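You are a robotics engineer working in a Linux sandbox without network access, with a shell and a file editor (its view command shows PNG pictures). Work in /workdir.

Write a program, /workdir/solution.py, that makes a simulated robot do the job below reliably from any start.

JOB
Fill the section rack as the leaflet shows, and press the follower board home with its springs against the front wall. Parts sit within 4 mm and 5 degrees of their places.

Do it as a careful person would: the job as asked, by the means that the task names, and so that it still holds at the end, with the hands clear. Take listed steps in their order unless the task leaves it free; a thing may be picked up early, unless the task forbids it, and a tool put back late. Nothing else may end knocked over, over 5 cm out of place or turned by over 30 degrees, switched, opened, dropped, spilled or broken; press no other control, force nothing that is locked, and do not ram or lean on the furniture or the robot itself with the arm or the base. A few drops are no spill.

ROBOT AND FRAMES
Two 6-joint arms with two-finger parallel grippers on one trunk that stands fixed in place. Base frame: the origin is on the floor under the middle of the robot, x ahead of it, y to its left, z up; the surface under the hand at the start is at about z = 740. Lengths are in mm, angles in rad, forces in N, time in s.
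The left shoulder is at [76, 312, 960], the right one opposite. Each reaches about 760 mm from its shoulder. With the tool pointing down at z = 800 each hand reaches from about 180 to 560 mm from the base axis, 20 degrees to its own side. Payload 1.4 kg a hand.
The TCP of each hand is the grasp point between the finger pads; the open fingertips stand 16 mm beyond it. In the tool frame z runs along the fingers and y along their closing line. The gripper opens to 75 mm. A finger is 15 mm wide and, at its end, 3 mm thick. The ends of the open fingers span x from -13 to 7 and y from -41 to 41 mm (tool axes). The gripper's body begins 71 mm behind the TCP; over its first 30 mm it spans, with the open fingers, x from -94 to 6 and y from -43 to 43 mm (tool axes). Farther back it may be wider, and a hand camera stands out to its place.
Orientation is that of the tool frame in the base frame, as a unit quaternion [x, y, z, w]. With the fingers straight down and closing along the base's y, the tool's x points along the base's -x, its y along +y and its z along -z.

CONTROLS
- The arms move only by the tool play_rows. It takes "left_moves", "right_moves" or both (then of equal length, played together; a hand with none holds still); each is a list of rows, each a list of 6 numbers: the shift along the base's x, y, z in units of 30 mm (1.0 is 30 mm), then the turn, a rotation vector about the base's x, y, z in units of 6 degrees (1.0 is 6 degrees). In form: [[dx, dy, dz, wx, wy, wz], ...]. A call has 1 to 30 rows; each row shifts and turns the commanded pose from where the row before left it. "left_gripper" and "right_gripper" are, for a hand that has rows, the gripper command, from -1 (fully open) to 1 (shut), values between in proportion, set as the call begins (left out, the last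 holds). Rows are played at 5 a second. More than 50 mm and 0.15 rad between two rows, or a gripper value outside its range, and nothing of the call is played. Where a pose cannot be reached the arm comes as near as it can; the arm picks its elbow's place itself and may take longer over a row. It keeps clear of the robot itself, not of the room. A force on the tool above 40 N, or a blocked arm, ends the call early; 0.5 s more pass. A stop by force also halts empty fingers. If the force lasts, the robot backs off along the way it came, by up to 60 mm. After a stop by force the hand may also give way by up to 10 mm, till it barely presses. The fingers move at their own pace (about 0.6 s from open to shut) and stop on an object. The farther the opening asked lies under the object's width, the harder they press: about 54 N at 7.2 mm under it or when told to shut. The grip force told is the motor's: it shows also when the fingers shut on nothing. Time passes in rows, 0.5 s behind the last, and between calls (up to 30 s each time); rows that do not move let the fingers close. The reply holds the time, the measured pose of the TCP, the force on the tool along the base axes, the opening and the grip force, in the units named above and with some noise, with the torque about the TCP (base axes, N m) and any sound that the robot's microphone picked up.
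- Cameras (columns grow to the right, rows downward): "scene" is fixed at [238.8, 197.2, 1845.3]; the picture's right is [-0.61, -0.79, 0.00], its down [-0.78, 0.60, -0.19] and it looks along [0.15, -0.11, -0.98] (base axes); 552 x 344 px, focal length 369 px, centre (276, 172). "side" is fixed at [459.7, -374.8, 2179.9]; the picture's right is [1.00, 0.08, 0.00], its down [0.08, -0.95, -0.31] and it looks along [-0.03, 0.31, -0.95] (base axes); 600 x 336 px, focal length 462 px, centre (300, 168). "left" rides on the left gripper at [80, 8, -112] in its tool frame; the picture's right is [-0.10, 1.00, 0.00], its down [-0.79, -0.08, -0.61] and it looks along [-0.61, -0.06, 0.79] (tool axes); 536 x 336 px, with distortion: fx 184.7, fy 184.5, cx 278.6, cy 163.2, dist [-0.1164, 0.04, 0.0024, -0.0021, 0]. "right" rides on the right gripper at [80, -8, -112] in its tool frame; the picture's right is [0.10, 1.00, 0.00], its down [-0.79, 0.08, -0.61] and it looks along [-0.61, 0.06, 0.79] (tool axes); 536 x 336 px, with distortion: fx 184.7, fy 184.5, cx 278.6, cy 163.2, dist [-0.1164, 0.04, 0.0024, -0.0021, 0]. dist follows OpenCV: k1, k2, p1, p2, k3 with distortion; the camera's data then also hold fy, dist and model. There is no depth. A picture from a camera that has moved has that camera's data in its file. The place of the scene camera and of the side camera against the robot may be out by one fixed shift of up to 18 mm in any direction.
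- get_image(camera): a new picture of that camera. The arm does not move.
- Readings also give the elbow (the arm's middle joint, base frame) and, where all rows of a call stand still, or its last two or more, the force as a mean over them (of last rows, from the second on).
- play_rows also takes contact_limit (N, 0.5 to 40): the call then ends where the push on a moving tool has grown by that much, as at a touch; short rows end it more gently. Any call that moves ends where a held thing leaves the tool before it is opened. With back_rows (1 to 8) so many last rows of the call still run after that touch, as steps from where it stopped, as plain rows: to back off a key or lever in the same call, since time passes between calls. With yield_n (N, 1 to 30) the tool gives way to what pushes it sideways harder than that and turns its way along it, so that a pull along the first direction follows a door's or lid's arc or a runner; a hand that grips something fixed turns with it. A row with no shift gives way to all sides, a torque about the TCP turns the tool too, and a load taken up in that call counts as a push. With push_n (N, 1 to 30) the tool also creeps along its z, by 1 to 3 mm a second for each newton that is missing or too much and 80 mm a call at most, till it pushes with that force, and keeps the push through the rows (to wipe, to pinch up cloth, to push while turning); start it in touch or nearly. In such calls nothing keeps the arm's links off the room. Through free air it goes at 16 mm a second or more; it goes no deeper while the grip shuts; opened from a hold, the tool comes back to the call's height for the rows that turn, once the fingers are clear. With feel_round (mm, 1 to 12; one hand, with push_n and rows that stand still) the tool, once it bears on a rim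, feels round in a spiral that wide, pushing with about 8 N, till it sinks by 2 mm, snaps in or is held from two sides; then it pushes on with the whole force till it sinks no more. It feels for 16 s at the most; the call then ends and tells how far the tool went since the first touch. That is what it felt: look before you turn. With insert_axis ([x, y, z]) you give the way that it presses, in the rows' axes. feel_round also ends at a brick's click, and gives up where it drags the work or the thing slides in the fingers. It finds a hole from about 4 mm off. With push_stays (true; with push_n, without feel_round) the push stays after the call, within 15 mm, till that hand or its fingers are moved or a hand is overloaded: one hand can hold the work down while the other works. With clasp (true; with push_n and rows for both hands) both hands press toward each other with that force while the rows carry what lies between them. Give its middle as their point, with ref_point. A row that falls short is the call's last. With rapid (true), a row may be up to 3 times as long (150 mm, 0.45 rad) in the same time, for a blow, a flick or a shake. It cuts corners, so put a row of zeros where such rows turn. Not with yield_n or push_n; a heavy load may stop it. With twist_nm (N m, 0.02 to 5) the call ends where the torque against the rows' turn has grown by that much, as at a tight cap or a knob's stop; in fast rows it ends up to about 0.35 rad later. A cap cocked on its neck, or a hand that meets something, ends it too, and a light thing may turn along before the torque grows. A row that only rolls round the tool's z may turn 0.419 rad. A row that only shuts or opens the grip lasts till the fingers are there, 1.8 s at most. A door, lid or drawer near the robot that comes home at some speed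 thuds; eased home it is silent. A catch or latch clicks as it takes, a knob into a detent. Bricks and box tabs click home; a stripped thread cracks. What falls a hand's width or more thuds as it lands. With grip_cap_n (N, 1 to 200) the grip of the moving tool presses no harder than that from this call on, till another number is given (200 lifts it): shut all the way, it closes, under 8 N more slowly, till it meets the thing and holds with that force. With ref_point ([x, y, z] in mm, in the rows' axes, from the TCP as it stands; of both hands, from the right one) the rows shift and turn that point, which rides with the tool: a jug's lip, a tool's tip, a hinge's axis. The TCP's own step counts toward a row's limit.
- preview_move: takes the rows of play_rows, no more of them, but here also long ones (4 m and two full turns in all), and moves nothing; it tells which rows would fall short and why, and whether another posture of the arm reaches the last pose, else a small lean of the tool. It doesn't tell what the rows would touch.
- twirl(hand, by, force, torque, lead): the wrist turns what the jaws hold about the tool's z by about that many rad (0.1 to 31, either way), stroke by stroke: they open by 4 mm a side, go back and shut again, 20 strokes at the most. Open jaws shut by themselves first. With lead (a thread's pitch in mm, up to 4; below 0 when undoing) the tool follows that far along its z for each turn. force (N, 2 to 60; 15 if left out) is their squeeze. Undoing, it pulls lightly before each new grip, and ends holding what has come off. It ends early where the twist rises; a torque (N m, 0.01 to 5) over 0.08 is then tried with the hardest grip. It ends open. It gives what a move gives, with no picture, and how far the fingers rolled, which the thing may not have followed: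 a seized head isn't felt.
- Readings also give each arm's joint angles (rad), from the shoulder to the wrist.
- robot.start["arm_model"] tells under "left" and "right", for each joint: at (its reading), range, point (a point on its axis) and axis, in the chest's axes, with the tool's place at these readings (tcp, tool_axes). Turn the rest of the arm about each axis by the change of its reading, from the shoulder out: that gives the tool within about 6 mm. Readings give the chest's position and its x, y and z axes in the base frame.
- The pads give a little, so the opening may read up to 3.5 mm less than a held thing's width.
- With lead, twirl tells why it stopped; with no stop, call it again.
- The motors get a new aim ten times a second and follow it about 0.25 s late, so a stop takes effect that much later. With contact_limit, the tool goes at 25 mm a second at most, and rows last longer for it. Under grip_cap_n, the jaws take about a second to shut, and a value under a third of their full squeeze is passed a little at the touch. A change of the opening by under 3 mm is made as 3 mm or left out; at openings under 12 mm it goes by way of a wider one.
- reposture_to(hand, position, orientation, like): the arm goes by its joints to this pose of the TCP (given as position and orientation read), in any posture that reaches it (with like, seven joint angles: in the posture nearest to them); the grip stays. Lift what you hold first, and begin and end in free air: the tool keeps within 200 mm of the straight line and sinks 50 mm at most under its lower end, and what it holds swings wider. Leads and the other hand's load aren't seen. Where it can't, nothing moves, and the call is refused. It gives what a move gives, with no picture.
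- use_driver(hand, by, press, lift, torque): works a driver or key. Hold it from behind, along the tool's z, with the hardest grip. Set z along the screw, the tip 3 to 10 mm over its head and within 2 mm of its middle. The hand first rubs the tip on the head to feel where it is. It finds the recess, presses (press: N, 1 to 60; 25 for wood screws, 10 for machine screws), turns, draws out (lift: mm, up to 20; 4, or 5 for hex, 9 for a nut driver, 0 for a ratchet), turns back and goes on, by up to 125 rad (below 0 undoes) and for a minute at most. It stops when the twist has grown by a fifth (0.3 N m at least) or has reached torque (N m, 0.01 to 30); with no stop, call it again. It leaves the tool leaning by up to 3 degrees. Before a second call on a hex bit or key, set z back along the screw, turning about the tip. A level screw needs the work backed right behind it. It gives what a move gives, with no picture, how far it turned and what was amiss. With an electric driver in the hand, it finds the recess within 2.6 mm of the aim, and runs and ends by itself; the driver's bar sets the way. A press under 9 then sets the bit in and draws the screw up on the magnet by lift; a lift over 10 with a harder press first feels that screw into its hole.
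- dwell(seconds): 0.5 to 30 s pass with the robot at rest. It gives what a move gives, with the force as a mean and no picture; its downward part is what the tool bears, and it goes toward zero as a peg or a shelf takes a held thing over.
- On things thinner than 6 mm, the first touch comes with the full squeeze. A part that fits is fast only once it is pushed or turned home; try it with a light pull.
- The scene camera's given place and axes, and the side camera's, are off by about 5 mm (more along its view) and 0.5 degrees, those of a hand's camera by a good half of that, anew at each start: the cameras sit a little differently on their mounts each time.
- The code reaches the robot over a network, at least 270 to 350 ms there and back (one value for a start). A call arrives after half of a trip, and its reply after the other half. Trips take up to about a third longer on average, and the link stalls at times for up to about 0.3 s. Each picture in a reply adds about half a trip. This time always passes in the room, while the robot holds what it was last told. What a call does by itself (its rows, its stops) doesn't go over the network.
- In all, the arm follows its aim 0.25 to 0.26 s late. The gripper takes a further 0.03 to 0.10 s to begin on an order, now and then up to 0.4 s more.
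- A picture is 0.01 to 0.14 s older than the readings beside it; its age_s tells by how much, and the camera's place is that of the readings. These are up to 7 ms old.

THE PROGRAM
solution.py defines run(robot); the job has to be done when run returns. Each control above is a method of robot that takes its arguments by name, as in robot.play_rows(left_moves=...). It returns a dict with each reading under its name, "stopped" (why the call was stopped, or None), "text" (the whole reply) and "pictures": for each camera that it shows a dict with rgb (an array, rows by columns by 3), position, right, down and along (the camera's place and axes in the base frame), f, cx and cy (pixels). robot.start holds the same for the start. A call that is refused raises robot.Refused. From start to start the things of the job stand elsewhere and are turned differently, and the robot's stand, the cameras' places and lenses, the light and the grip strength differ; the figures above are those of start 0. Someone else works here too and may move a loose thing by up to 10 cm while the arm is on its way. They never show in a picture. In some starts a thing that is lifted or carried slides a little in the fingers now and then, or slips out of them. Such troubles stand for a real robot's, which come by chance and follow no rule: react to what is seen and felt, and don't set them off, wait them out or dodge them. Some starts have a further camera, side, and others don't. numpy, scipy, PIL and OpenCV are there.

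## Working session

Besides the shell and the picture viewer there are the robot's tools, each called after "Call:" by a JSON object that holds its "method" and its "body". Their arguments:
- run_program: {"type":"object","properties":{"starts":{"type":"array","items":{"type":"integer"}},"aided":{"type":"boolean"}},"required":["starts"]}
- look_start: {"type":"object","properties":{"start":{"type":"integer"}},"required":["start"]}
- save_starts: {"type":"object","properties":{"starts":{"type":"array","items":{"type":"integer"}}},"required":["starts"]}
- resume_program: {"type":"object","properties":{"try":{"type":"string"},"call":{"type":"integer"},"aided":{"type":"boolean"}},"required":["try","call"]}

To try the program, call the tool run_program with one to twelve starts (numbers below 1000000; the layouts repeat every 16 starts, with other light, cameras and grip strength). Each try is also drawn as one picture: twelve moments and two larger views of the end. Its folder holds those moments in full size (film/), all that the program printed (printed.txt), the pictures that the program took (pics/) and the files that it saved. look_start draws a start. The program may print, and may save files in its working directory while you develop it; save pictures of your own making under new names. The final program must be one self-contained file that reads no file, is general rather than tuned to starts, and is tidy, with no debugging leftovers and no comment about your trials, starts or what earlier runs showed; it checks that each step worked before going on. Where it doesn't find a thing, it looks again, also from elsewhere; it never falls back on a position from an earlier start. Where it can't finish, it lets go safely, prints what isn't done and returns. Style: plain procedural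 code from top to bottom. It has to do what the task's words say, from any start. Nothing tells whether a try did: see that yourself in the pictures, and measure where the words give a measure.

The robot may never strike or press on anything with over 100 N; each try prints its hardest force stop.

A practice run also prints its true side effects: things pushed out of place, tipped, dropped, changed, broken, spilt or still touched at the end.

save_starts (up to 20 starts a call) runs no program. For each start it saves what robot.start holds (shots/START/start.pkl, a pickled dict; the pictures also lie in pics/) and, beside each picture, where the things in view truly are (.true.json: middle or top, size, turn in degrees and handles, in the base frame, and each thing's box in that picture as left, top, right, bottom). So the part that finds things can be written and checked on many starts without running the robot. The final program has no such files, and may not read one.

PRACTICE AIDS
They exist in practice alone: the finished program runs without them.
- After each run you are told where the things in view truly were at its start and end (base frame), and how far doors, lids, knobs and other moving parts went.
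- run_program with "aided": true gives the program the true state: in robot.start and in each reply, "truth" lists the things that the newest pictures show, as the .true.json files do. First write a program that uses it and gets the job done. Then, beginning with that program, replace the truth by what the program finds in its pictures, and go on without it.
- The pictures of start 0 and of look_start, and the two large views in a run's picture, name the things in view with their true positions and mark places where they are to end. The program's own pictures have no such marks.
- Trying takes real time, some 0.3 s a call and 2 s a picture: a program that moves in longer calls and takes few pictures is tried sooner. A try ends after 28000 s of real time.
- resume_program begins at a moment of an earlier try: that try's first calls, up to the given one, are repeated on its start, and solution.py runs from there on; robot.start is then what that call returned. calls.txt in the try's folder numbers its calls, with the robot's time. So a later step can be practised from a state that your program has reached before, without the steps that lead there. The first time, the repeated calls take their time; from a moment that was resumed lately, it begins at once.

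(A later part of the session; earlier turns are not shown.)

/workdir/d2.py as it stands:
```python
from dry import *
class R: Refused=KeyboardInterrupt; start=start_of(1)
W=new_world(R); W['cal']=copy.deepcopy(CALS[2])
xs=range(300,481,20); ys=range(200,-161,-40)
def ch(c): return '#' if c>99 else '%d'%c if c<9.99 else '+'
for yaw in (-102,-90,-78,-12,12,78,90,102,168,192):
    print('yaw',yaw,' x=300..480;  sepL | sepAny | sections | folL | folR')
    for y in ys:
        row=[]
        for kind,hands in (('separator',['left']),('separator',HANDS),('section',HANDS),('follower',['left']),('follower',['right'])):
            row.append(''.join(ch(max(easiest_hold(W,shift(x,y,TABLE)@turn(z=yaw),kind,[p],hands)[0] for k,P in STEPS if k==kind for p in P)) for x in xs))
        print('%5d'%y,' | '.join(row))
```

```bash
cd /workdir && sed -i "s/^    print('yaw',yaw/    W['things']=[]; add_thing(W,'rack',shift(400,50,TABLE)@turn(z=yaw),standing('rack',1,1))\n    print('yaw',yaw/" d2.py && python3 d2.py
```

```text
yaw -102  x=300..480;  sepL | sepAny | sections | folL | folR
  200 0000013### | 0000013### | 1000111448 | #300000001 | #7322359+#
  160 00000126## | 00000126## | 100011245+ | #100000000 | #511122236
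  120 00000014## | 00000014## | 10001145+# | #000000000 | #301111122
   80 00000025## | 00000025## | 000111349+ | #000000000 | #200001111
   40 00000128## | 000001227# | 00001145+# | 5100000000 | #000000001
    0 0000014+## | 000001123+ | 00001246+# | #100000000 | #000000000
  -40 011114+### | 0000001124 | 0001145+## | #100000001 | #000000000
  -80 12323+#### | 0000000111 | 0112248+## | #100000112 | #000000000
 -120 24+6+##### | 0000000000 | 00112257+# | #100011124 | #000000000
 -160 9######### | 0000000000 | 000012346+ | #21112237+ | #000000000
yaw -90  x=300..480;  sepL | sepAny | sections | folL | folR
  200 0000000129 | 0000000129 | 1000001247 | #200000000 | #4122248+#
  160 0000000026 | 0000000026 | 000000135+ | #200000000 | #311112236
  120 0000000025 | 0000000025 | 001112258+ | #100000000 | #300111122
   80 0000000026 | 0000000026 | 0011236++# | #100000000 | #200000111
   40 000000013+ | 000000013+ | 000112447+ | #100000000 | #200000001
    0 000011214+ | 000011113+ | 0000111257 | #100000000 | #200000000
  -40 00011355+# | 0000000128 | 000112469+ | #100000001 | #200000000
  -80 011238#### | 0000000025 | 01112469+# | #100000111 | #200000000
 -120 1124+##### | 0000000025 | 001111247+ | #200111122 | #200000000
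 -160 237+###### | 0000000025 | 0000001359 | #211112248 | #200000000
yaw -78  x=300..480;  sepL | sepAny | sections | folL | folR
  200 0000000001 | 0000000001 | 0000111237 | 4000000000 | #312236+##
  160 0000000000 | 0000000000 | 000112358+ | 4000000000 | #21111236+
  120 0000000000 | 0000000000 | 00112358+# | 3000000000 | #200011124
   80 0000000122 | 0000000122 | 0111359+## | 4000000000 | #200000112
   40 0000001126 | 0000001126 | 0001145+## | 3000000000 | #200000000
    0 000001124+ | 000001124+ | 00001246+# | 4000000000 | #200000000
  -40 000011238# | 000000238# | 000011459# | 4000000011 | #100000000
  -80 00111238## | 00000015## | 00001134++ | 4100001111 | #000000000
 -120 111224+### | 00000014## | 000011359+ | 8211111122 | 5000000000
 -160 12238##### | 00000025## | 100011245+ | #511122247 | 7000000000
yaw -12  x=300..480;  sepL | sepAny | sections | folL | folR
  200 0000000000 | 0000000000 | 0000001112 | 0000000000 | 4222357++#
  160 0000000000 | 0000000000 | 1000011123 | 0000000000 | 100001235#
  120 0000000000 | 0000000000 | 0000111237 | 0000000001 | 0000011224
   80 0000000000 | 0000000000 | 00111224+# | 0000000111 | 0000000111
   40 0000000001 | 0000000001 | 00111225+# | 1100111122 | 0000000001
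    0 0000000111 | 0000000001 | 00111235+# | 5322122236 | 0000000000
  -40 1100011122 | 0000000001 | 00112349+# | #866658+## | 0000000000
  -80 432212236+ | 0000000011 | 0112248+## | ###+###### | 0000000000
 -120 +++#+++### | 0000000001 | 00011236+# | ########## | 0000000000
 -160 ########## | 0000000000 | 000011236+ | ########## | 0000000000
yaw 12  x=300..480;  sepL | sepAny | sections | folL | folR
  200 0000000000 | 0000000000 | 2000011124 | 0000000001 | 22122358+#
  160 0000000000 | 0000000000 | 2000111249 | 0000000111 | 1011112236
  120 0000000000 | 0000000000 | 100111248# | 0000011122 | 0000011122
   80 0000000001 | 0000000001 | 10112349+# | 000111235+ | 0000000111
   40 0000000112 | 0000000001 | 11111249## | 00001246## | 0000000011
    0 0000012249 | 0000000001 | 11111238+# | 112358+### | 0000000001
  -40 000011237+ | 0000000001 | 20111237+# | ########## | 0000000000
  -80 23357++### | 0000000000 | 200112247+ | ########## | 0000000000
 -120 ########## | 0000000000 | 0001111249 | ########## | 0000000000
 -160 ########## | 0000000000 | 0000011123 | ########## | 0000000000
yaw 78  x=300..480;  sepL | sepAny | sections | folL | folR
  200 00000013## | 00000013## | #10111445+ | 123####### | 9+########
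  160 000000126# | 000000126# | #10112447# | 0024###### | 249#######
  120 000000014# | 000000014# | #1011245+# | 00125##### | 1235+#####
   80 000000015# | 000000015# | #1111248+# | 00115##### | 11224+####
   40 000000027# | 0000000227 | #1011248+# | 00117##### | 011124+###
    0 00000014+# | 0000001123 | #101246+## | 1012+##### | 0011125+##
  -40 0011113+## | 0000000112 | #11135+### | 2226###### | 000112356+
  -80 0112228### | 0000000011 | #1112248+# | 757+###### | 0000112227
 -120 12396+#### | 0000000000 | #10112359+ | ########## | 000000012+
 -160 37+####### | 0000000000 | #100112458 | ########## | 000000013+
yaw 90  x=300..480;  sepL | sepAny | sections | folL | folR
  200 0000000012 | 0000000012 | #100111447 | 000124#### | ##########
  160 0000000001 | 0000000001 | #000011249 | 0000116### | +#########
  120 0000000001 | 0000000001 | 500112247+ | 0000014### | 37+#######
   80 0000000002 | 0000000002 | 40112469+# | 0000013### | 225+######
   40 0000000012 | 0000000012 | 40112459+# | 0011114### | 1124+6+###
    0 0000011223 | 0000011113 | 400122358+ | 0112447### | 0112225+##
  -40 0000112559 | 0000000012 | 4012257++# | 1125+##### | 0011014+##
  -80 0011227### | 0000000001 | 50112348+# | 235+###### | 0000013+##
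 -120 111239#### | 0000000001 | 500111136+ | 38+####### | 0000013###
 -160 1236+##### | 0000000001 | 7000011248 | +######### | 0000015###
yaw 102  x=300..480;  sepL | sepAny | sections | folL | folR
  200 0000000000 | 0000000000 | #100011236 | 000000118# | ##########
  160 0000000000 | 0000000000 | #00011246+ | 000000013# | ##########
  120 0000000010 | 0000000010 | #0011235+# | 000011112+ | ##+#######
   80 0000000012 | 0000000012 | #0112359+# | 0000113349 | 445+######
   40 0000000112 | 0000000112 | 500135+### | 0001123+## | 2125######
    0 0000001124 | 0000001124 | 5001145+## | 0011226+## | 0012+#####
  -40 0000011239 | 0000000239 | 50011247+# | 011225+### | 00016#####
  -80 000111239# | 000000014+ | 50001247+# | 11225+#### | 00014#####
 -120 1111224+## | 000000013# | 510111459# | 1236+##### | 00114#####
 -160 212239#### | 000000015# | +10111447+ | 24+####### | 00136#####
yaw 168  x=300..480;  sepL | sepAny | sections | folL | folR
  200 0000000000 | 0000000000 | 1000001112 | 0000000000 | ##########
  160 0000000000 | 0000000000 | 1000011123 | 0000000000 | ##########
  120 0000000000 | 0000000000 | 100111224+ | 0000000000 | ##########
   80 0000000000 | 0000000000 | 100111247+ | 0000000000 | ##########
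   40 0000000001 | 0000000001 | 10111236+# | 0000000000 | ##########
    0 1000001112 | 0000000011 | 11111249## | 0000000001 | 112246++##
  -40 3211111224 | 0000000011 | 1111224+## | 0000000011 | 0001235+##
  -80 87465558+# | 0000000001 | 10112249+# | 0000001111 | 0001112359
 -120 ########## | 0000000000 | 100111247+ | 0000111122 | 0000001122
 -160 ########## | 0000000000 | 1000011248 | 1011112237 | 0000000111
yaw 192  x=300..480;  sepL | sepAny | sections | folL | folR
  200 0000000000 | 0000000000 | 1000011238 | 0000000000 | ##########
  160 0000000000 | 0000000000 | 000011237+ | 0000000000 | ##########
  120 0000000001 | 0000000001 | 00111247+# | 0000000000 | ##########
   80 0000000111 | 0000000111 | 0111248+## | 0000000000 | ##########
   40 0000011224 | 0000000011 | 00112359+# | 0000000000 | +756657++#
    0 000001135# | 0000000001 | 00111235+# | 0000000000 | 4321112235
  -40 1112358+## | 0000000001 | 00111124+# | 0000000001 | 0000011112
  -80 9++####### | 0000000000 | 001111249# | 0000000111 | 0000000111
 -120 ########## | 0000000000 | 1000111236 | 0000011234 | 0000000001
 -160 ########## | 0000000000 | 1000011122 | 1000011246 | 0000000000
```

```bash
cd /workdir; ls; ls src; wc -l src/* solution.py; cmp solution.py solution_v14.py && echo same; cat build.sh final.sh
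```

```text
__pycache__
aik.py
ba1.py
ba2.py
ba3.py
ba4.py
ba5.pkl
ba5.py
build.sh
chk.py
core.py
d1.py
d2.py
dry.py
drysum.py
e60.py
e61.py
e62.py
e63.py
e64.py
e65.py
e66.py
e70.py
e71.py
e72.py
e73.py
e74.py
e80.py
e81.py
e82.py
e83.py
e84.py
ed.py
ex
ex.py
final.sh
fit5.pkl
kin.py
lib0.py
mont.py
odd
odd2
pics
plan_draw.py
retr.py
runs
shots
solution.py
solution_base052.py
solution_v13.py
solution_v14.py
src
src_old
src_v10
src_v11
src_v12
src_v13
src_v14
src_v2
src_v3
src_v4
src_v5
src_v6
src_v7
src_v8
src_v9
start0
summ.py
t1.py
t10.py
t11.py
t12.py
t13.py
t14.py
t15.py
t16.py
t17.py
t18.py
t19.py
t2.py
t20.py
t21.py
t22.py
t3.py
t30.py
t31.py
t32.py
t33.py
t34.py
t35.py
t36.py
t37.py
t38.py
t39.py
t4.py
t40.py
t41.py
t42.py
t43.py
t44.py
t45.py
t46.py
t5.py
t50.py
t51.py
t52.py
t53.py
t54.py
t55.py
t56.py
t57.py
t58.py
t59.py
t6.py
t60.py
t61.py
t62.py
t63.py
t64.pkl
t64.py
t65.py
t66.py
t67.py
t68.py
t69.py
t7.py
t70.py
t71.py
t72.py
t73.py
t74.py
t75.py
t76.py
t77.py
t78.py
t79.py
t8.py
t80.py
t81.py
t82.py
t83.py
t84.py
t85.py
t86.py
t87.py
t9.py
t90.py
t91.py
t92.py
t93.py
v
vis0.py
10_geometry.py
20_shapes.py
30_vision.py
35_search.py
40_motion.py
50_paths.py
60_plan.py
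65_handle.py
70_insert.py
80_job.py
dbg.py
   187 src/10_geometry.py
   157 src/20_shapes.py
   323 src/30_vision.py
   305 src/35_search.py
   147 src/40_motion.py
   100 src/50_paths.py
   359 src/60_plan.py
   198 src/65_handle.py
   202 src/70_insert.py
   220 src/80_job.py
   153 src/dbg.py
  2198 solution.py
  4549 total
same
#!/bin/bash
# dev build: sources + helpers + the given run file
cat /workdir/src/[0-8]*.py /workdir/src/dbg.py "$@" > /workdir/solution.py
python3 -m py_compile /workdir/solution.py
#!/bin/bash
cat /workdir/src/[0-8]*.py > /workdir/solution.py
python3 -m py_compile /workdir/solution.py
```

```bash
cd /workdir; cat dry.py; cat drysum.py; cat d2.py
```

```text
# kinematic dry run of the whole job on synthetic layouts (no physics, no pictures)
import os; os.environ['OMP_NUM_THREADS']=os.environ['OPENBLAS_NUM_THREADS']='1'
import core
from core import *
from multiprocessing import Pool
G=core.__dict__
CALS=[pickle.load(open(f,'rb'))['cal'] for f in sorted(glob.glob('runs/06[28]*/s9.pkl'))]
def layout(seed):
    r=np.random.default_rng(seed); X=r.choice([375,425,475,525]); Y=r.choice([-100,-50,0,50,100,150,200],p=[.04,.18,.2,.18,.2,.16,.04])
    yaw=(-90,0,90,180,r.uniform(-180,180))[seed//1000%100]+r.uniform(-12,12)
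    rack=shift(X+r.uniform(-42,42),Y+r.uniform(-28,15),TABLE)@turn(z=yaw)
    T=[('rack',rack)]+[('separator',shift(X,Y+y,TABLE+8)) for y in (389,356,321)]+[('follower',shift(X,Y-359.6,TABLE+8)@turn(z=180))]
    for x0,s in product((-78,10,-175,105),(1,-1)):
        for k in range(2000):
            far=1+k/60; out=abs(x0)>90; wild=out and r.random()<0.3
            x=x0+r.normal()*(12+10*(x0>90))*far+(x0>90)*wild*40; y=s*(228+r.normal()*20*far-wild*r.uniform(0,130))
            M=shift(X+x,Y+y,TABLE)@turn(z=-90+(r.uniform(-90,90) if out and r.random()<0.3 else r.normal()*10))
            if -215<x<175 and M[0,3]>190 and abs(y)<275 and all(gap(apply(M,grid(-54,54,-24,24,0,0,5)),k2,N)>(20 if k2!='section' else 12) for k2,N in T): break
        else: return layout(seed+100000)
        T.append(('section',M))
    return X,Y,T
def arm_points(hand,q):
    s=SIDE[hand]; heading,fore=-s*q[0],q[1]+q[2]-FOREARM_BEND; lean=np.pi-q[1]-q[2]-q[3]
    r=20+np.cumsum([UPPER_ARM*np.sin(q[1]),FOREARM*np.sin(fore),WRIST_LINK*np.sin(lean)]); z=np.cumsum([UPPER_ARM*np.cos(q[1]),FOREARM*np.cos(fore),-WRIST_LINK*np.cos(lean)])
    P=np.c_[r*np.cos(heading),r*np.sin(heading),z]+shoulder(hand)
    return np.r_[np.linspace(P[0],P[1],9),P[2:]]
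ORIG={k:G[k] for k in ('grab','push','need','insert','travel')}
def dry(seed,verbose=False):
    X,Y,T=layout(seed); log=[]; t0=time.process_time(); warn=[]; state={'travel':False}
    def follow(W,hand,path,learn=False):
        o=other(hand); held=held_by(W,hand)
        if state['travel']:
            pts=carried_points(W,hand); tools=true_tool(hand,W['cal'][hand],np.array(path)[3:])
            if len(tools):
                P=apply(tools,pts); c=clearance(P,solids_but(W,held)).min()
                d=cKDTree(apply(tool_of(W,o),carried_points(W,o))).query(P.reshape(-1,3))[0].min()
                if c<1: warn.append('hit%.0f@%d'%(c,len(log)))
                if d<15: warn.append('hands%.0f@%d'%(d,len(log)))
                if body_room(hand,np.array(path)).min()<-12: warn.append('body%.0f@%d'%(body_room(hand,np.array(path)).min(),len(log)))
                if np.degrees(slack(np.array(path)).min())<-1: warn.append('limit%.0f@%d'%(np.degrees(slack(np.array(path)).min()),len(log)))
        W['joints'][hand]=np.array(path[-1])
    def travel(W,*a):
        state['travel']=True
        try: ORIG['travel'](W,*a)
        finally: state['travel']=False
    def take_stock(W):
        if not W['things']:
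            for k,M in T: add_thing(W,k,M,standing(k,1,1))
            note_table(W)
    def grab(W,way):
        log.append('%s%s%.0f'%(way['thing']['kind'][:3],way['hand'][0].upper(),way['cost'])); ORIG['grab'](W,way)
    def push(W,way):
        log.append('push%s%.0f'%(way['hand'][0].upper(),way['cost'])); ORIG['push'](W,way)
    def insert(W,*a):
        log[-1]+='*'; ORIG['insert'](W,*a)
    def need(c,why):
        if not c: log.append('!!'+'>'.join(x.name for x in traceback.extract_stack() if x.name in G and x.name not in('need',))[-40:])
        ORIG['need'](c,why)
    def set_grip(W,hand,opening): W['opening'][hand]=opening or (held_by(W,hand) or {}).get('width',10)
    G.update(follow=follow,travel=travel,take_stock=take_stock,grab=grab,push=push,insert=insert,need=need,set_grip=set_grip,anchor=lambda W,h:None,look=lambda *a,**k:None,is_gripping=lambda *a:True,print=lambda *a:None)
    class R: Refused=KeyboardInterrupt; start=start_of(1)
    W=new_world(R); W['cal']=copy.deepcopy(CALS[seed%len(CALS)])
    try: clear_hands(W); take_stock(W); bring_rack_near(W); fill_rack(W); take_rack_back(W); reason=None
    except Trouble as e: reason=str(e)
    except Exception: reason=traceback.format_exc()[-500:]
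    rack=rack_of(W); off=np.linalg.norm((rack['pose']-T[0][1])[:2,3])
    return dict(seed=seed,reason=reason,W=W,T=T,text='%d (%d,%d) rack %.0f,%.0f,%.0f %s | %s | off %.0f %s %.0fs'%(seed,X,Y,*T[0][1][:2,3],yaw_of(T[0][1]),'OK' if reason is None else 'FAIL '+reason,' '.join(log),off,' '.join(warn),time.process_time()-t0))
def job(seed): return dry(seed)['text']
if __name__=='__main__':
    seeds=eval(sys.argv[1])
    with Pool(int(os.environ.get('N',2))) as p:
        for r in p.imap(job,seeds): builtins.print(r,flush=True)
import sys,re,collections
L=[l.rstrip() for l in open(sys.argv[1]) if re.match(r'\d+ \(',l)]; lim=float(sys.argv[2]) if len(sys.argv)>2 else 9
for k in range(5):
    C=[l for l in L if int(l.split()[0])//1000%100==k]
    if not C: continue
    print('== class',(-90,0,90,180,'any')[k],len(C),dict(collections.Counter(re.search(r'(OK|FAIL [^|]*)',l)[1][:32] for l in C)))
    for l in C:
        head,steps,tail=l.split('|'); worst=max([0]+[float(x) for x in re.findall(r'(?:sec|sep|fol)[LR](\d+)',steps)])
        warn=re.findall(r'(?:hit|hands|body|limit)\S+',tail); off=float(tail.split()[1])
        if 'FAIL' in head or worst>lim or warn or off>45: print(l[:230])
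from dry import *
class R: Refused=KeyboardInterrupt; start=start_of(1)
W=new_world(R); W['cal']=copy.deepcopy(CALS[2])
xs=range(300,481,20); ys=range(200,-161,-40)
def ch(c): return '#' if c>99 else '%d'%c if c<9.99 else '+'
for yaw in (-102,-90,-78,-12,12,78,90,102,168,192):
    W['things']=[]; add_thing(W,'rack',shift(400,50,TABLE)@turn(z=yaw),standing('rack',1,1))
    print('yaw',yaw,' x=300..480;  sepL | sepAny | sections | folL | folR')
    for y in ys:
        row=[]
        for kind,hands in (('separator',['left']),('separator',HANDS),('section',HANDS),('follower',['left']),('follower',['right'])):
            row.append(''.join(ch(max(easiest_hold(W,shift(x,y,TABLE)@turn(z=yaw),kind,[p],hands)[0] for k,P in STEPS if k==kind for p in P)) for x in xs))
        print('%5d'%y,' | '.join(row))
```

```bash
cd /workdir; cat src/10_geometry.py src/20_shapes.py
```

```text
"""Fill the section rack: three separators, eight sections from the back row on, then the follower board.

The hand cameras find the things by their edges and calibrate the soft arms on them. Every grasp and every
insertion is checked in pictures; after any trouble the hands draw back and the table is surveyed anew.
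"""
from itertools import islice, product

import cv2
import numpy as np
from scipy.fft import fft2, ifft2
from scipy.ndimage import gaussian_filter
from scipy.spatial import cKDTree
from scipy.spatial.transform import Rotation

HANDS = ('left', 'right')
TABLE = 740.0
DOWN = np.diag([-1.0, 1.0, -1.0, 1.0])


class Trouble(Exception):
    """A step has not worked out."""


def need(condition, otherwise):
    if not condition:
        raise Trouble(otherwise)


# ---------------------------------------------------------------- poses

def pose(R=np.eye(3), p=(0, 0, 0)):
    M = np.eye(4)
    M[:3, :3], M[:3, 3] = R, p
    return M


def shift(x=0.0, y=0.0, z=0.0):
    return pose(p=(x, y, z))


def twist(v):
    """Pose from a shift (mm) and a rotation vector (rad)."""
    return pose(cv2.Rodrigues(np.array(v[3:], float))[0], v[:3])


def turn(x=0.0, y=0.0, z=0.0):
    """Pose from a rotation vector in degrees."""
    return twist(np.r_[0, 0, 0, np.radians([x, y, z])])


def about(axis, angles):
    """Poses turned about one axis (0, 1 or 2) by angles in rad."""
    M = np.zeros(np.shape(angles) + (4, 4)) + np.eye(4)
    a, b = (axis + 1) % 3, (axis + 2) % 3
    M[..., a, a] = M[..., b, b] = np.cos(angles)
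    M[..., b, a], M[..., a, b] = np.sin(angles), -np.sin(angles)
    return M


def untwist(M):
    return np.r_[M[:3, 3], Rotation.from_matrix(M[:3, :3]).as_rotvec()]


def inverse(M):
    return pose(M[:3, :3].T, -M[:3, :3].T @ M[:3, 3])


def carry(M):
    """The matrix that takes a twist in the frame M to the same motion as a twist in M's parent frame."""
    A = np.kron(np.eye(2), M[:3, :3])
    A[:3, 3:] = np.cross(M[:3, 3], M[:3, :3].T).T
    return A


def apply(M, points):
    return np.asarray(points, float) @ np.swapaxes(M[..., :3, :3], -1, -2) + M[..., None, :3, 3]


def spread_of(x, y, z, about_x, about_y, about_z):
    return np.r_[x, y, z, np.radians([about_x, about_y, about_z])]


def yaw_of(M):
    return np.degrees(np.arctan2(M[1, 0], M[0, 0]))


def upright(M, z):
    return shift(M[0, 3], M[1, 3], z) @ turn(z=yaw_of(M))


def grid(x0, x1, y0, y1, z0, z1, step=20.0):
    axes = [np.linspace(a, b, int(np.ceil((b - a) / step)) + 1) for a, b in ((x0, x1), (y0, y1), (z0, z1))]
    return np.stack(np.meshgrid(*axes), -1).reshape(-1, 3)


def between(A, B, step=10.0):
    """Poses on the straight way from A to B, without A."""
    v = untwist(inverse(A) @ B)
    n = int(max(np.linalg.norm(v[:3]), 200 * np.linalg.norm(v[3:])) / step) + 1
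    return np.array([A @ twist(v * k / n) for k in range(1, n + 1)])


# ---------------------------------------------------------------- arms

SIDE = {'left': 1, 'right': -1}
Q_LOW = np.array([-2.583, -1.536, 0.035, -1.536, 0.035, -2.059])
Q_HIGH = np.array([3.019, 2.059, 3.054, 1.536, 3.107, 2.059])
UPPER_ARM, FOREARM, FOREARM_BEND = 264.0, np.hypot(245, 60), np.arctan2(60, 245)
WRIST_LINK, WRIST_RADIUS, WRIST_TO_TCP = 74.0, 70.0, np.array([44.0, 0.0, 166.35])


def other(hand):
    return HANDS[hand == 'left']


def shoulder(hand):
    return np.array([60.0, 300.0 * SIDE[hand], 960.0])


def forward(hand, q):
    """Tool poses for joint angles (..., 6)."""
    s, q = SIDE[hand], np.asarray(q, float)
    heading, fore = -s * q[..., 0], q[..., 1] + q[..., 2] - FOREARM_BEND
    lean = np.pi - q[..., 1] - q[..., 2] - q[..., 3]
    r = 20 + UPPER_ARM * np.sin(q[..., 1]) + FOREARM * np.sin(fore) + WRIST_LINK * np.sin(lean)
    z = UPPER_ARM * np.cos(q[..., 1]) + FOREARM * np.cos(fore) - WRIST_LINK * np.cos(lean)
    M = about(2, heading) @ about(1, -lean) @ about(0, s * (q[..., 4] - np.pi / 2)) @ about(2, s * q[..., 5]) @ DOWN
    M[..., :3, 3] = (np.stack([r * np.cos(heading), r * np.sin(heading), z], -1)
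                     + shoulder(hand) + M[..., :3, :3] @ WRIST_TO_TCP)
    return M


def backward(hand, M):
    """Joint angles for tool poses (..., 4, 4); the elbow is past its end where they are too far."""
    s, R = SIDE[hand], M[..., :3, :3]
    w = M[..., :3, 3] - R @ WRIST_TO_TCP - shoulder(hand)
    heading = np.arctan2(w[..., 1], w[..., 0])
    c, n, d = np.cos(heading), np.sin(heading), R[..., 2]
    lean = np.arctan2(d[..., 0] * c + d[..., 1] * n, -d[..., 2])
    r = np.hypot(w[..., 0], w[..., 1]) - 20 - WRIST_LINK * np.sin(lean)
    z = w[..., 2] + WRIST_LINK * np.cos(lean)
    bend = np.arccos(np.clip((r * r + z * z - UPPER_ARM ** 2 - FOREARM ** 2) / (2 * UPPER_ARM * FOREARM), -1, 1))
    q2 = np.arctan2(r, z) - np.arctan2(FOREARM * np.sin(bend), UPPER_ARM + FOREARM * np.cos(bend))
    q3 = np.where(bend > 0.2, bend + FOREARM_BEND, -1.0)
    q4 = np.pi - lean - q2 - bend - FOREARM_BEND
    q5 = np.pi / 2 + s * np.arcsin(np.clip(d[..., 1] * c - d[..., 0] * n, -1, 1))
    x0 = np.stack([-np.cos(lean) * c, -np.cos(lean) * n, -np.sin(lean)], -1)
    q6 = -s * np.arctan2((np.cross(x0, R[..., 0]) * d).sum(-1), (x0 * R[..., 0]).sum(-1))
    return np.stack([-s * heading, q2, q3, q4, q5, q6], -1)


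def slack(q):
    """How far (rad) the joints are from their nearest end."""
    return np.minimum(q - Q_LOW, Q_HIGH - q).min(-1)


def loads(q):
    """The arm's own weight on shoulder, elbow and wrist, each about 1 when stretched out."""
    upper, fore, hand = np.sin(q[..., 1]), np.sin(q[..., 1] + q[..., 2] - 0.15), np.sin(q[..., 1:4].sum(-1))
    return np.stack([0.55 * upper + 0.4 * fore + 0.1 * hand, 0.8 * fore + 0.25 * hand, hand], -1)


# An arm's calibration: where the hand truly is, against what the motors read.
OFFSET, SAG, BASE, MOUNT, TRIM = slice(0, 6), slice(6, 9), slice(9, 15), slice(15, 21), slice(21, 27)
TRIM_SPREAD = spread_of(0.6, 0.6, 0.6, 0.2, 0.2, 0.2)
ARM_SPREAD = np.r_[np.radians([0.6, 0.8, 0.8, 3.5, 2.5, 3.0]), np.radians([0.5] * 3), spread_of(12, 8, 4, 0.4, 0.6, 0.1),
                   spread_of(2, 2, 3, 0.3, 0.3, 0.3), TRIM_SPREAD]


def joint_error(cal, q):
    error = np.zeros_like(q) + cal[OFFSET]
    error[..., 1:4] += cal[SAG] * (loads(q) - [0.6, 0.7, 0.0])
    return error


def base_of(hand, cal):
    return shift(*shoulder(hand)) @ twist(cal[BASE]) @ shift(*-shoulder(hand))


def true_tool(hand, cal, q):
    return base_of(hand, cal) @ forward(hand, q + joint_error(cal, q)) @ twist(cal[TRIM])


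def joints_for(hand, cal, M):
    """Motor angles that put the tool truly at M."""
    q = backward(hand, inverse(base_of(hand, cal)) @ M @ inverse(twist(cal[TRIM])))
    return q - joint_error(cal, q - cal[OFFSET])


# ---------------------------------------------------------------- shapes
# Each thing has its origin in the middle of its foot, x along its length and z up.
# The rack's x runs along the separators and its front wall is at -y. The follower's springs are at its -y.

RACK_HEIGHT, RACK_FLOOR, RACK_INNER = 116.0, 6.0, (109.0, 114.0)
SLOTS = (62.4, 11.0, -40.4)
HALF = {'rack': (121, 125), 'separator': (113, 1), 'follower': (108, 5), 'stand': (74, 22),
        'section': (54, 24), 'leaning section': (54, 24), 'tipped section': (54, 24), 'lying section': (54, 54)}
HEIGHT = {'rack': RACK_HEIGHT, 'separator': 88.0, 'follower': 108.0,
          'section': 108.0, 'leaning section': 108.0, 'tipped section': 108.0, 'lying section': 48.0}
FOOT = {kind: TABLE + 8 * (kind in ('separator', 'follower')) for kind in HEIGHT}
NOTCH = 19.4
PLAIN, TOP, GROOVE = 0, 1, 2

# A finger from its tip back: z, thickness and the x of its slanted edge, in the tool frame.
FINGER = np.array([(16, 2.5, -3), (0, 6.5, -9), (-20, 12.5, -25), (-40, 20.5, -43), (-52, 24, -60), (-62, 24, -94)])


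def box(x0, x1, y0, y1, z0, z1):
    return [(x0, y0, z0), (x1, y1, z1)]


def outline(x, y, z, style):
    """A level rectangle, run so that its inside lies to the left."""
    c = [(-x, -y, z), (x, -y, z), (x, y, z), (-x, y, z)]
    return [(c[k], c[(k + 1) % 4], style) for k in range(4)]


def shape_of(kind):
    """Edges (from, to, style) and solid boxes of a thing."""
    (x, y), h = HALF[kind], HEIGHT[kind]
    edges = outline(x, y, 0, PLAIN) + [((s * x, t * y, 0), (s * x, t * y, h), PLAIN) for s in (-1, 1) for t in (-1, 1)]
    boxes = [box(-x, x, -y, y, 0, h)]
    if kind == 'rack':
        a, b = RACK_INNER
        edges += outline(x, y, h, TOP) + [(q, p, style) for p, q, style in outline(a, b, h, TOP)]
        boxes = [box(-x, -a, -y, y, 0, h), box(a, x, -y, y, 0, h), box(-a, a, -y, -b, 0, h), box(-a, a, b, y, 0, h),
                 box(-14, 14, -b, b, 0, RACK_FLOOR), box(-a, -93, -b, b, 0, RACK_FLOOR), box(93, a, -b, b, 0, RACK_FLOOR)]
        for s in (-1, 1):
            edges += [((s * 14, -s * b, RACK_FLOOR), (s * 14, s * b, RACK_FLOOR), TOP),
                      ((s * 93, s * b, RACK_FLOOR), (s * 93, -s * b, RACK_FLOOR), TOP),
                      ((16, s * b, 0), (91, s * b, 0), PLAIN), ((-16, s * b, 0), (-91, s * b, 0), PLAIN)]
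            edges += [((s * a, slot, 22), (s * a, slot, h - 8), GROOVE) for slot in SLOTS]
    elif kind == 'leaning section':
        edges = [e for e in edges if e[0][0] == e[1][0]] + [((s * x, -y, h), (s * x, y, h), PLAIN) for s in (-1, 1)]
        boxes = [box(-x, x, -0.3, 0.3, 0, h)]
        for s, z in product((-1, 1), (0, h)):
            edges += [((-36, s * NOTCH, z), (36, s * NOTCH, z), PLAIN)]
        for s in (-1, 1):
            edges += [((s * 51, t, 3), (s * 51, t, h - 3), PLAIN) for t in (-0.3, 0.3)]
            edges += [((-51, t, 54 + s * 51), (51, t, 54 + s * 51), PLAIN) for t in (-0.3, 0.3)]
            boxes += [box(s * 52.5 - 1.5, s * 52.5 + 1.5, -y, y, 0, h),
                      box(-x, x, -NOTCH, NOTCH, 52.5 + s * 52.5, 55.5 + s * 52.5)]
    elif kind == 'section':
        edges = [e for e in edges if e[0][0] == e[1][0]]
        boxes = [box(-x, x, -NOTCH, NOTCH, 0, h), box(-x, -46, -y, y, 0, h), box(46, x, -y, y, 0, h)]
        for s in (-1, 1):
            edges += [((s * x, -s * y, h), (s * x, s * y, h), TOP),
                      ((s * 36, s * NOTCH, h), (-s * 36, s * NOTCH, h), TOP),
                      ((s * 53, s * y, h), (s * 47, s * y, h), TOP), ((-s * 47, s * y, h), (-s * 53, s * y, h), TOP),
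                      ((s * 36, s * NOTCH, 0), (-s * 36, s * NOTCH, 0), PLAIN)]
    elif kind == 'tipped section':
        edges = outline(x, y, 0, PLAIN) + outline(x, y, h, TOP)
        edges += [((s * x, t * NOTCH, 18), (s * x, t * NOTCH, h - 18), PLAIN) for s in (-1, 1) for t in (-1, 1)]
        boxes = [box(-x, x, -NOTCH, NOTCH, 0, h), box(-x, x, -y, y, 0, 8), box(-x, x, -y, y, h - 8, h)]
    elif kind == 'lying section':
        edges = [e for e in edges if e[0][0] == e[1][0]]
        boxes = [box(-x, x, -y, y, 0, 24), box(-x, -51, -y, y, 0, h), box(51, x, -y, y, 0, h),
                 box(-x, x, -y, -51, 0, 24 + NOTCH), box(-x, x, 51, y, 0, 24 + NOTCH)]
        edges += outline(51, 51, 24.3, PLAIN)
        for s in (-1, 1):
            edges += [((s * x, -s * y, h), (s * x, s * y, h), TOP),
                      ((s * 36, s * y, 24 + NOTCH), (-s * 36, s * y, 24 + NOTCH), TOP),
                      ((s * 36, s * y, 24 - NOTCH), (-s * 36, s * y, 24 - NOTCH), PLAIN)]
    else:
        edges += outline(x, y, h, TOP)
    return edges, boxes


def sampled(kind, step=5.0):
    """Points along the edges of a thing with their directions and styles, and its boxes."""
    edges, boxes = shape_of(kind)
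    points, along, styles, numbers = [], [], [], []
    for number, (p, q, style) in enumerate(edges):
        d = np.subtract(q, p)
        n = max(2, int(np.linalg.norm(d) / step))
        points += [p + d * (k + 0.5) / n for k in range(n)]
        along += [d / np.linalg.norm(d)] * n
        styles += [style] * n
        numbers += [number] * n
    return {'points': np.array(points), 'along': np.array(along), 'style': np.array(styles),
            'edge': np.array(numbers), 'boxes': np.array(boxes, float)}


SHAPES = {kind: sampled(kind) for kind in HEIGHT}


def finger_points(side, opening):
    return np.array([(x, side * (opening / 2 + y), z) for z, thick, back in FINGER
                     for x in (back, 7) for y in (0, thick)], float)


def hand_boxes(opening):
    w = opening / 2
    return np.array([box(-94, 8, -46, 46, -220, -62), box(60, 102, -28, 28, -133, -89), box(-10, 7, -w - 7, w + 7, -5, 16),
                     box(-30, 7, -w - 14, w + 14, -25, -5), box(-62, 7, -w - 24, w + 24, -62, -25)], float)


BODY = np.r_[grid(-94, 8, -46, 46, -101, -62), grid(55, 107, -33, 33, -138, -84), grid(-80, -8, -36, 36, -200, -125, 40)]
CORNERS = [(x, s * y, z) for s in (-1, 1)
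           for x, y, z in ((102, 28, -133), (102, 28, -89), (-94, 46, -62), (-25, 42, -20), (0, 32, 16), (-80, 0, -200))]


def hand_points(opening):
    z = np.linspace(16, -62, 27)
    thick, back = (np.interp(-z, -FINGER[:, 0], FINGER[:, k]) for k in (1, 2))
    return np.concatenate([BODY] + [np.c_[7 + (back - 7) * u, side * (opening / 2 + thick * v), z]
                                    for side in (-1, 1) for u, v in ((0, 0), (0, 1), (0.5, 0.5), (1, 0))])


def body_room(hand, q):
    """How far the hand and its camera keep from the robot's shoulders and from the wider deck below them."""
    X = apply(forward(hand, q), CORNERS)
    return np.minimum(np.maximum(X[..., 0] - 170, X[..., 2] - 910), X[..., 0] - 110).min(-1)


def thing_points(kind):
    (x, y), h = HALF[kind], HEIGHT[kind]
    return grid(-x, x, -y, y, 0, h, 15.0)


def middle_of(kind, M):
    return apply(M, [(0, 0, HEIGHT[kind] / 2)])[0]


def foot_points(kind):
    x, y = HALF[kind]
    return grid(-x, x, -y, y, 0, 0, 15.0)


def clearance(points, solids):
    """Least distance of points (..., n, 3) from the table and from solids (kind, pose); below 0 inside."""
    least = points[..., 2].min(-1) - TABLE
    for kind, M in solids:
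        local = apply(inverse(M), points)
        for low, high in SHAPES[kind]['boxes']:
            out = np.abs(local - (low + high) / 2) - (high - low) / 2
            least = np.minimum(least, (np.linalg.norm(np.maximum(out, 0), axis=-1) + np.minimum(out.max(-1), 0)).min(-1))
    return least


def gap(points, kind, M):
    """Least level distance of points (..., n, 3) from the ground that a thing covers."""
    out = np.abs(apply(inverse(M), points)[..., :2]) - HALF[kind]
    return np.linalg.norm(np.maximum(out, 0), axis=-1).min(-1)
```

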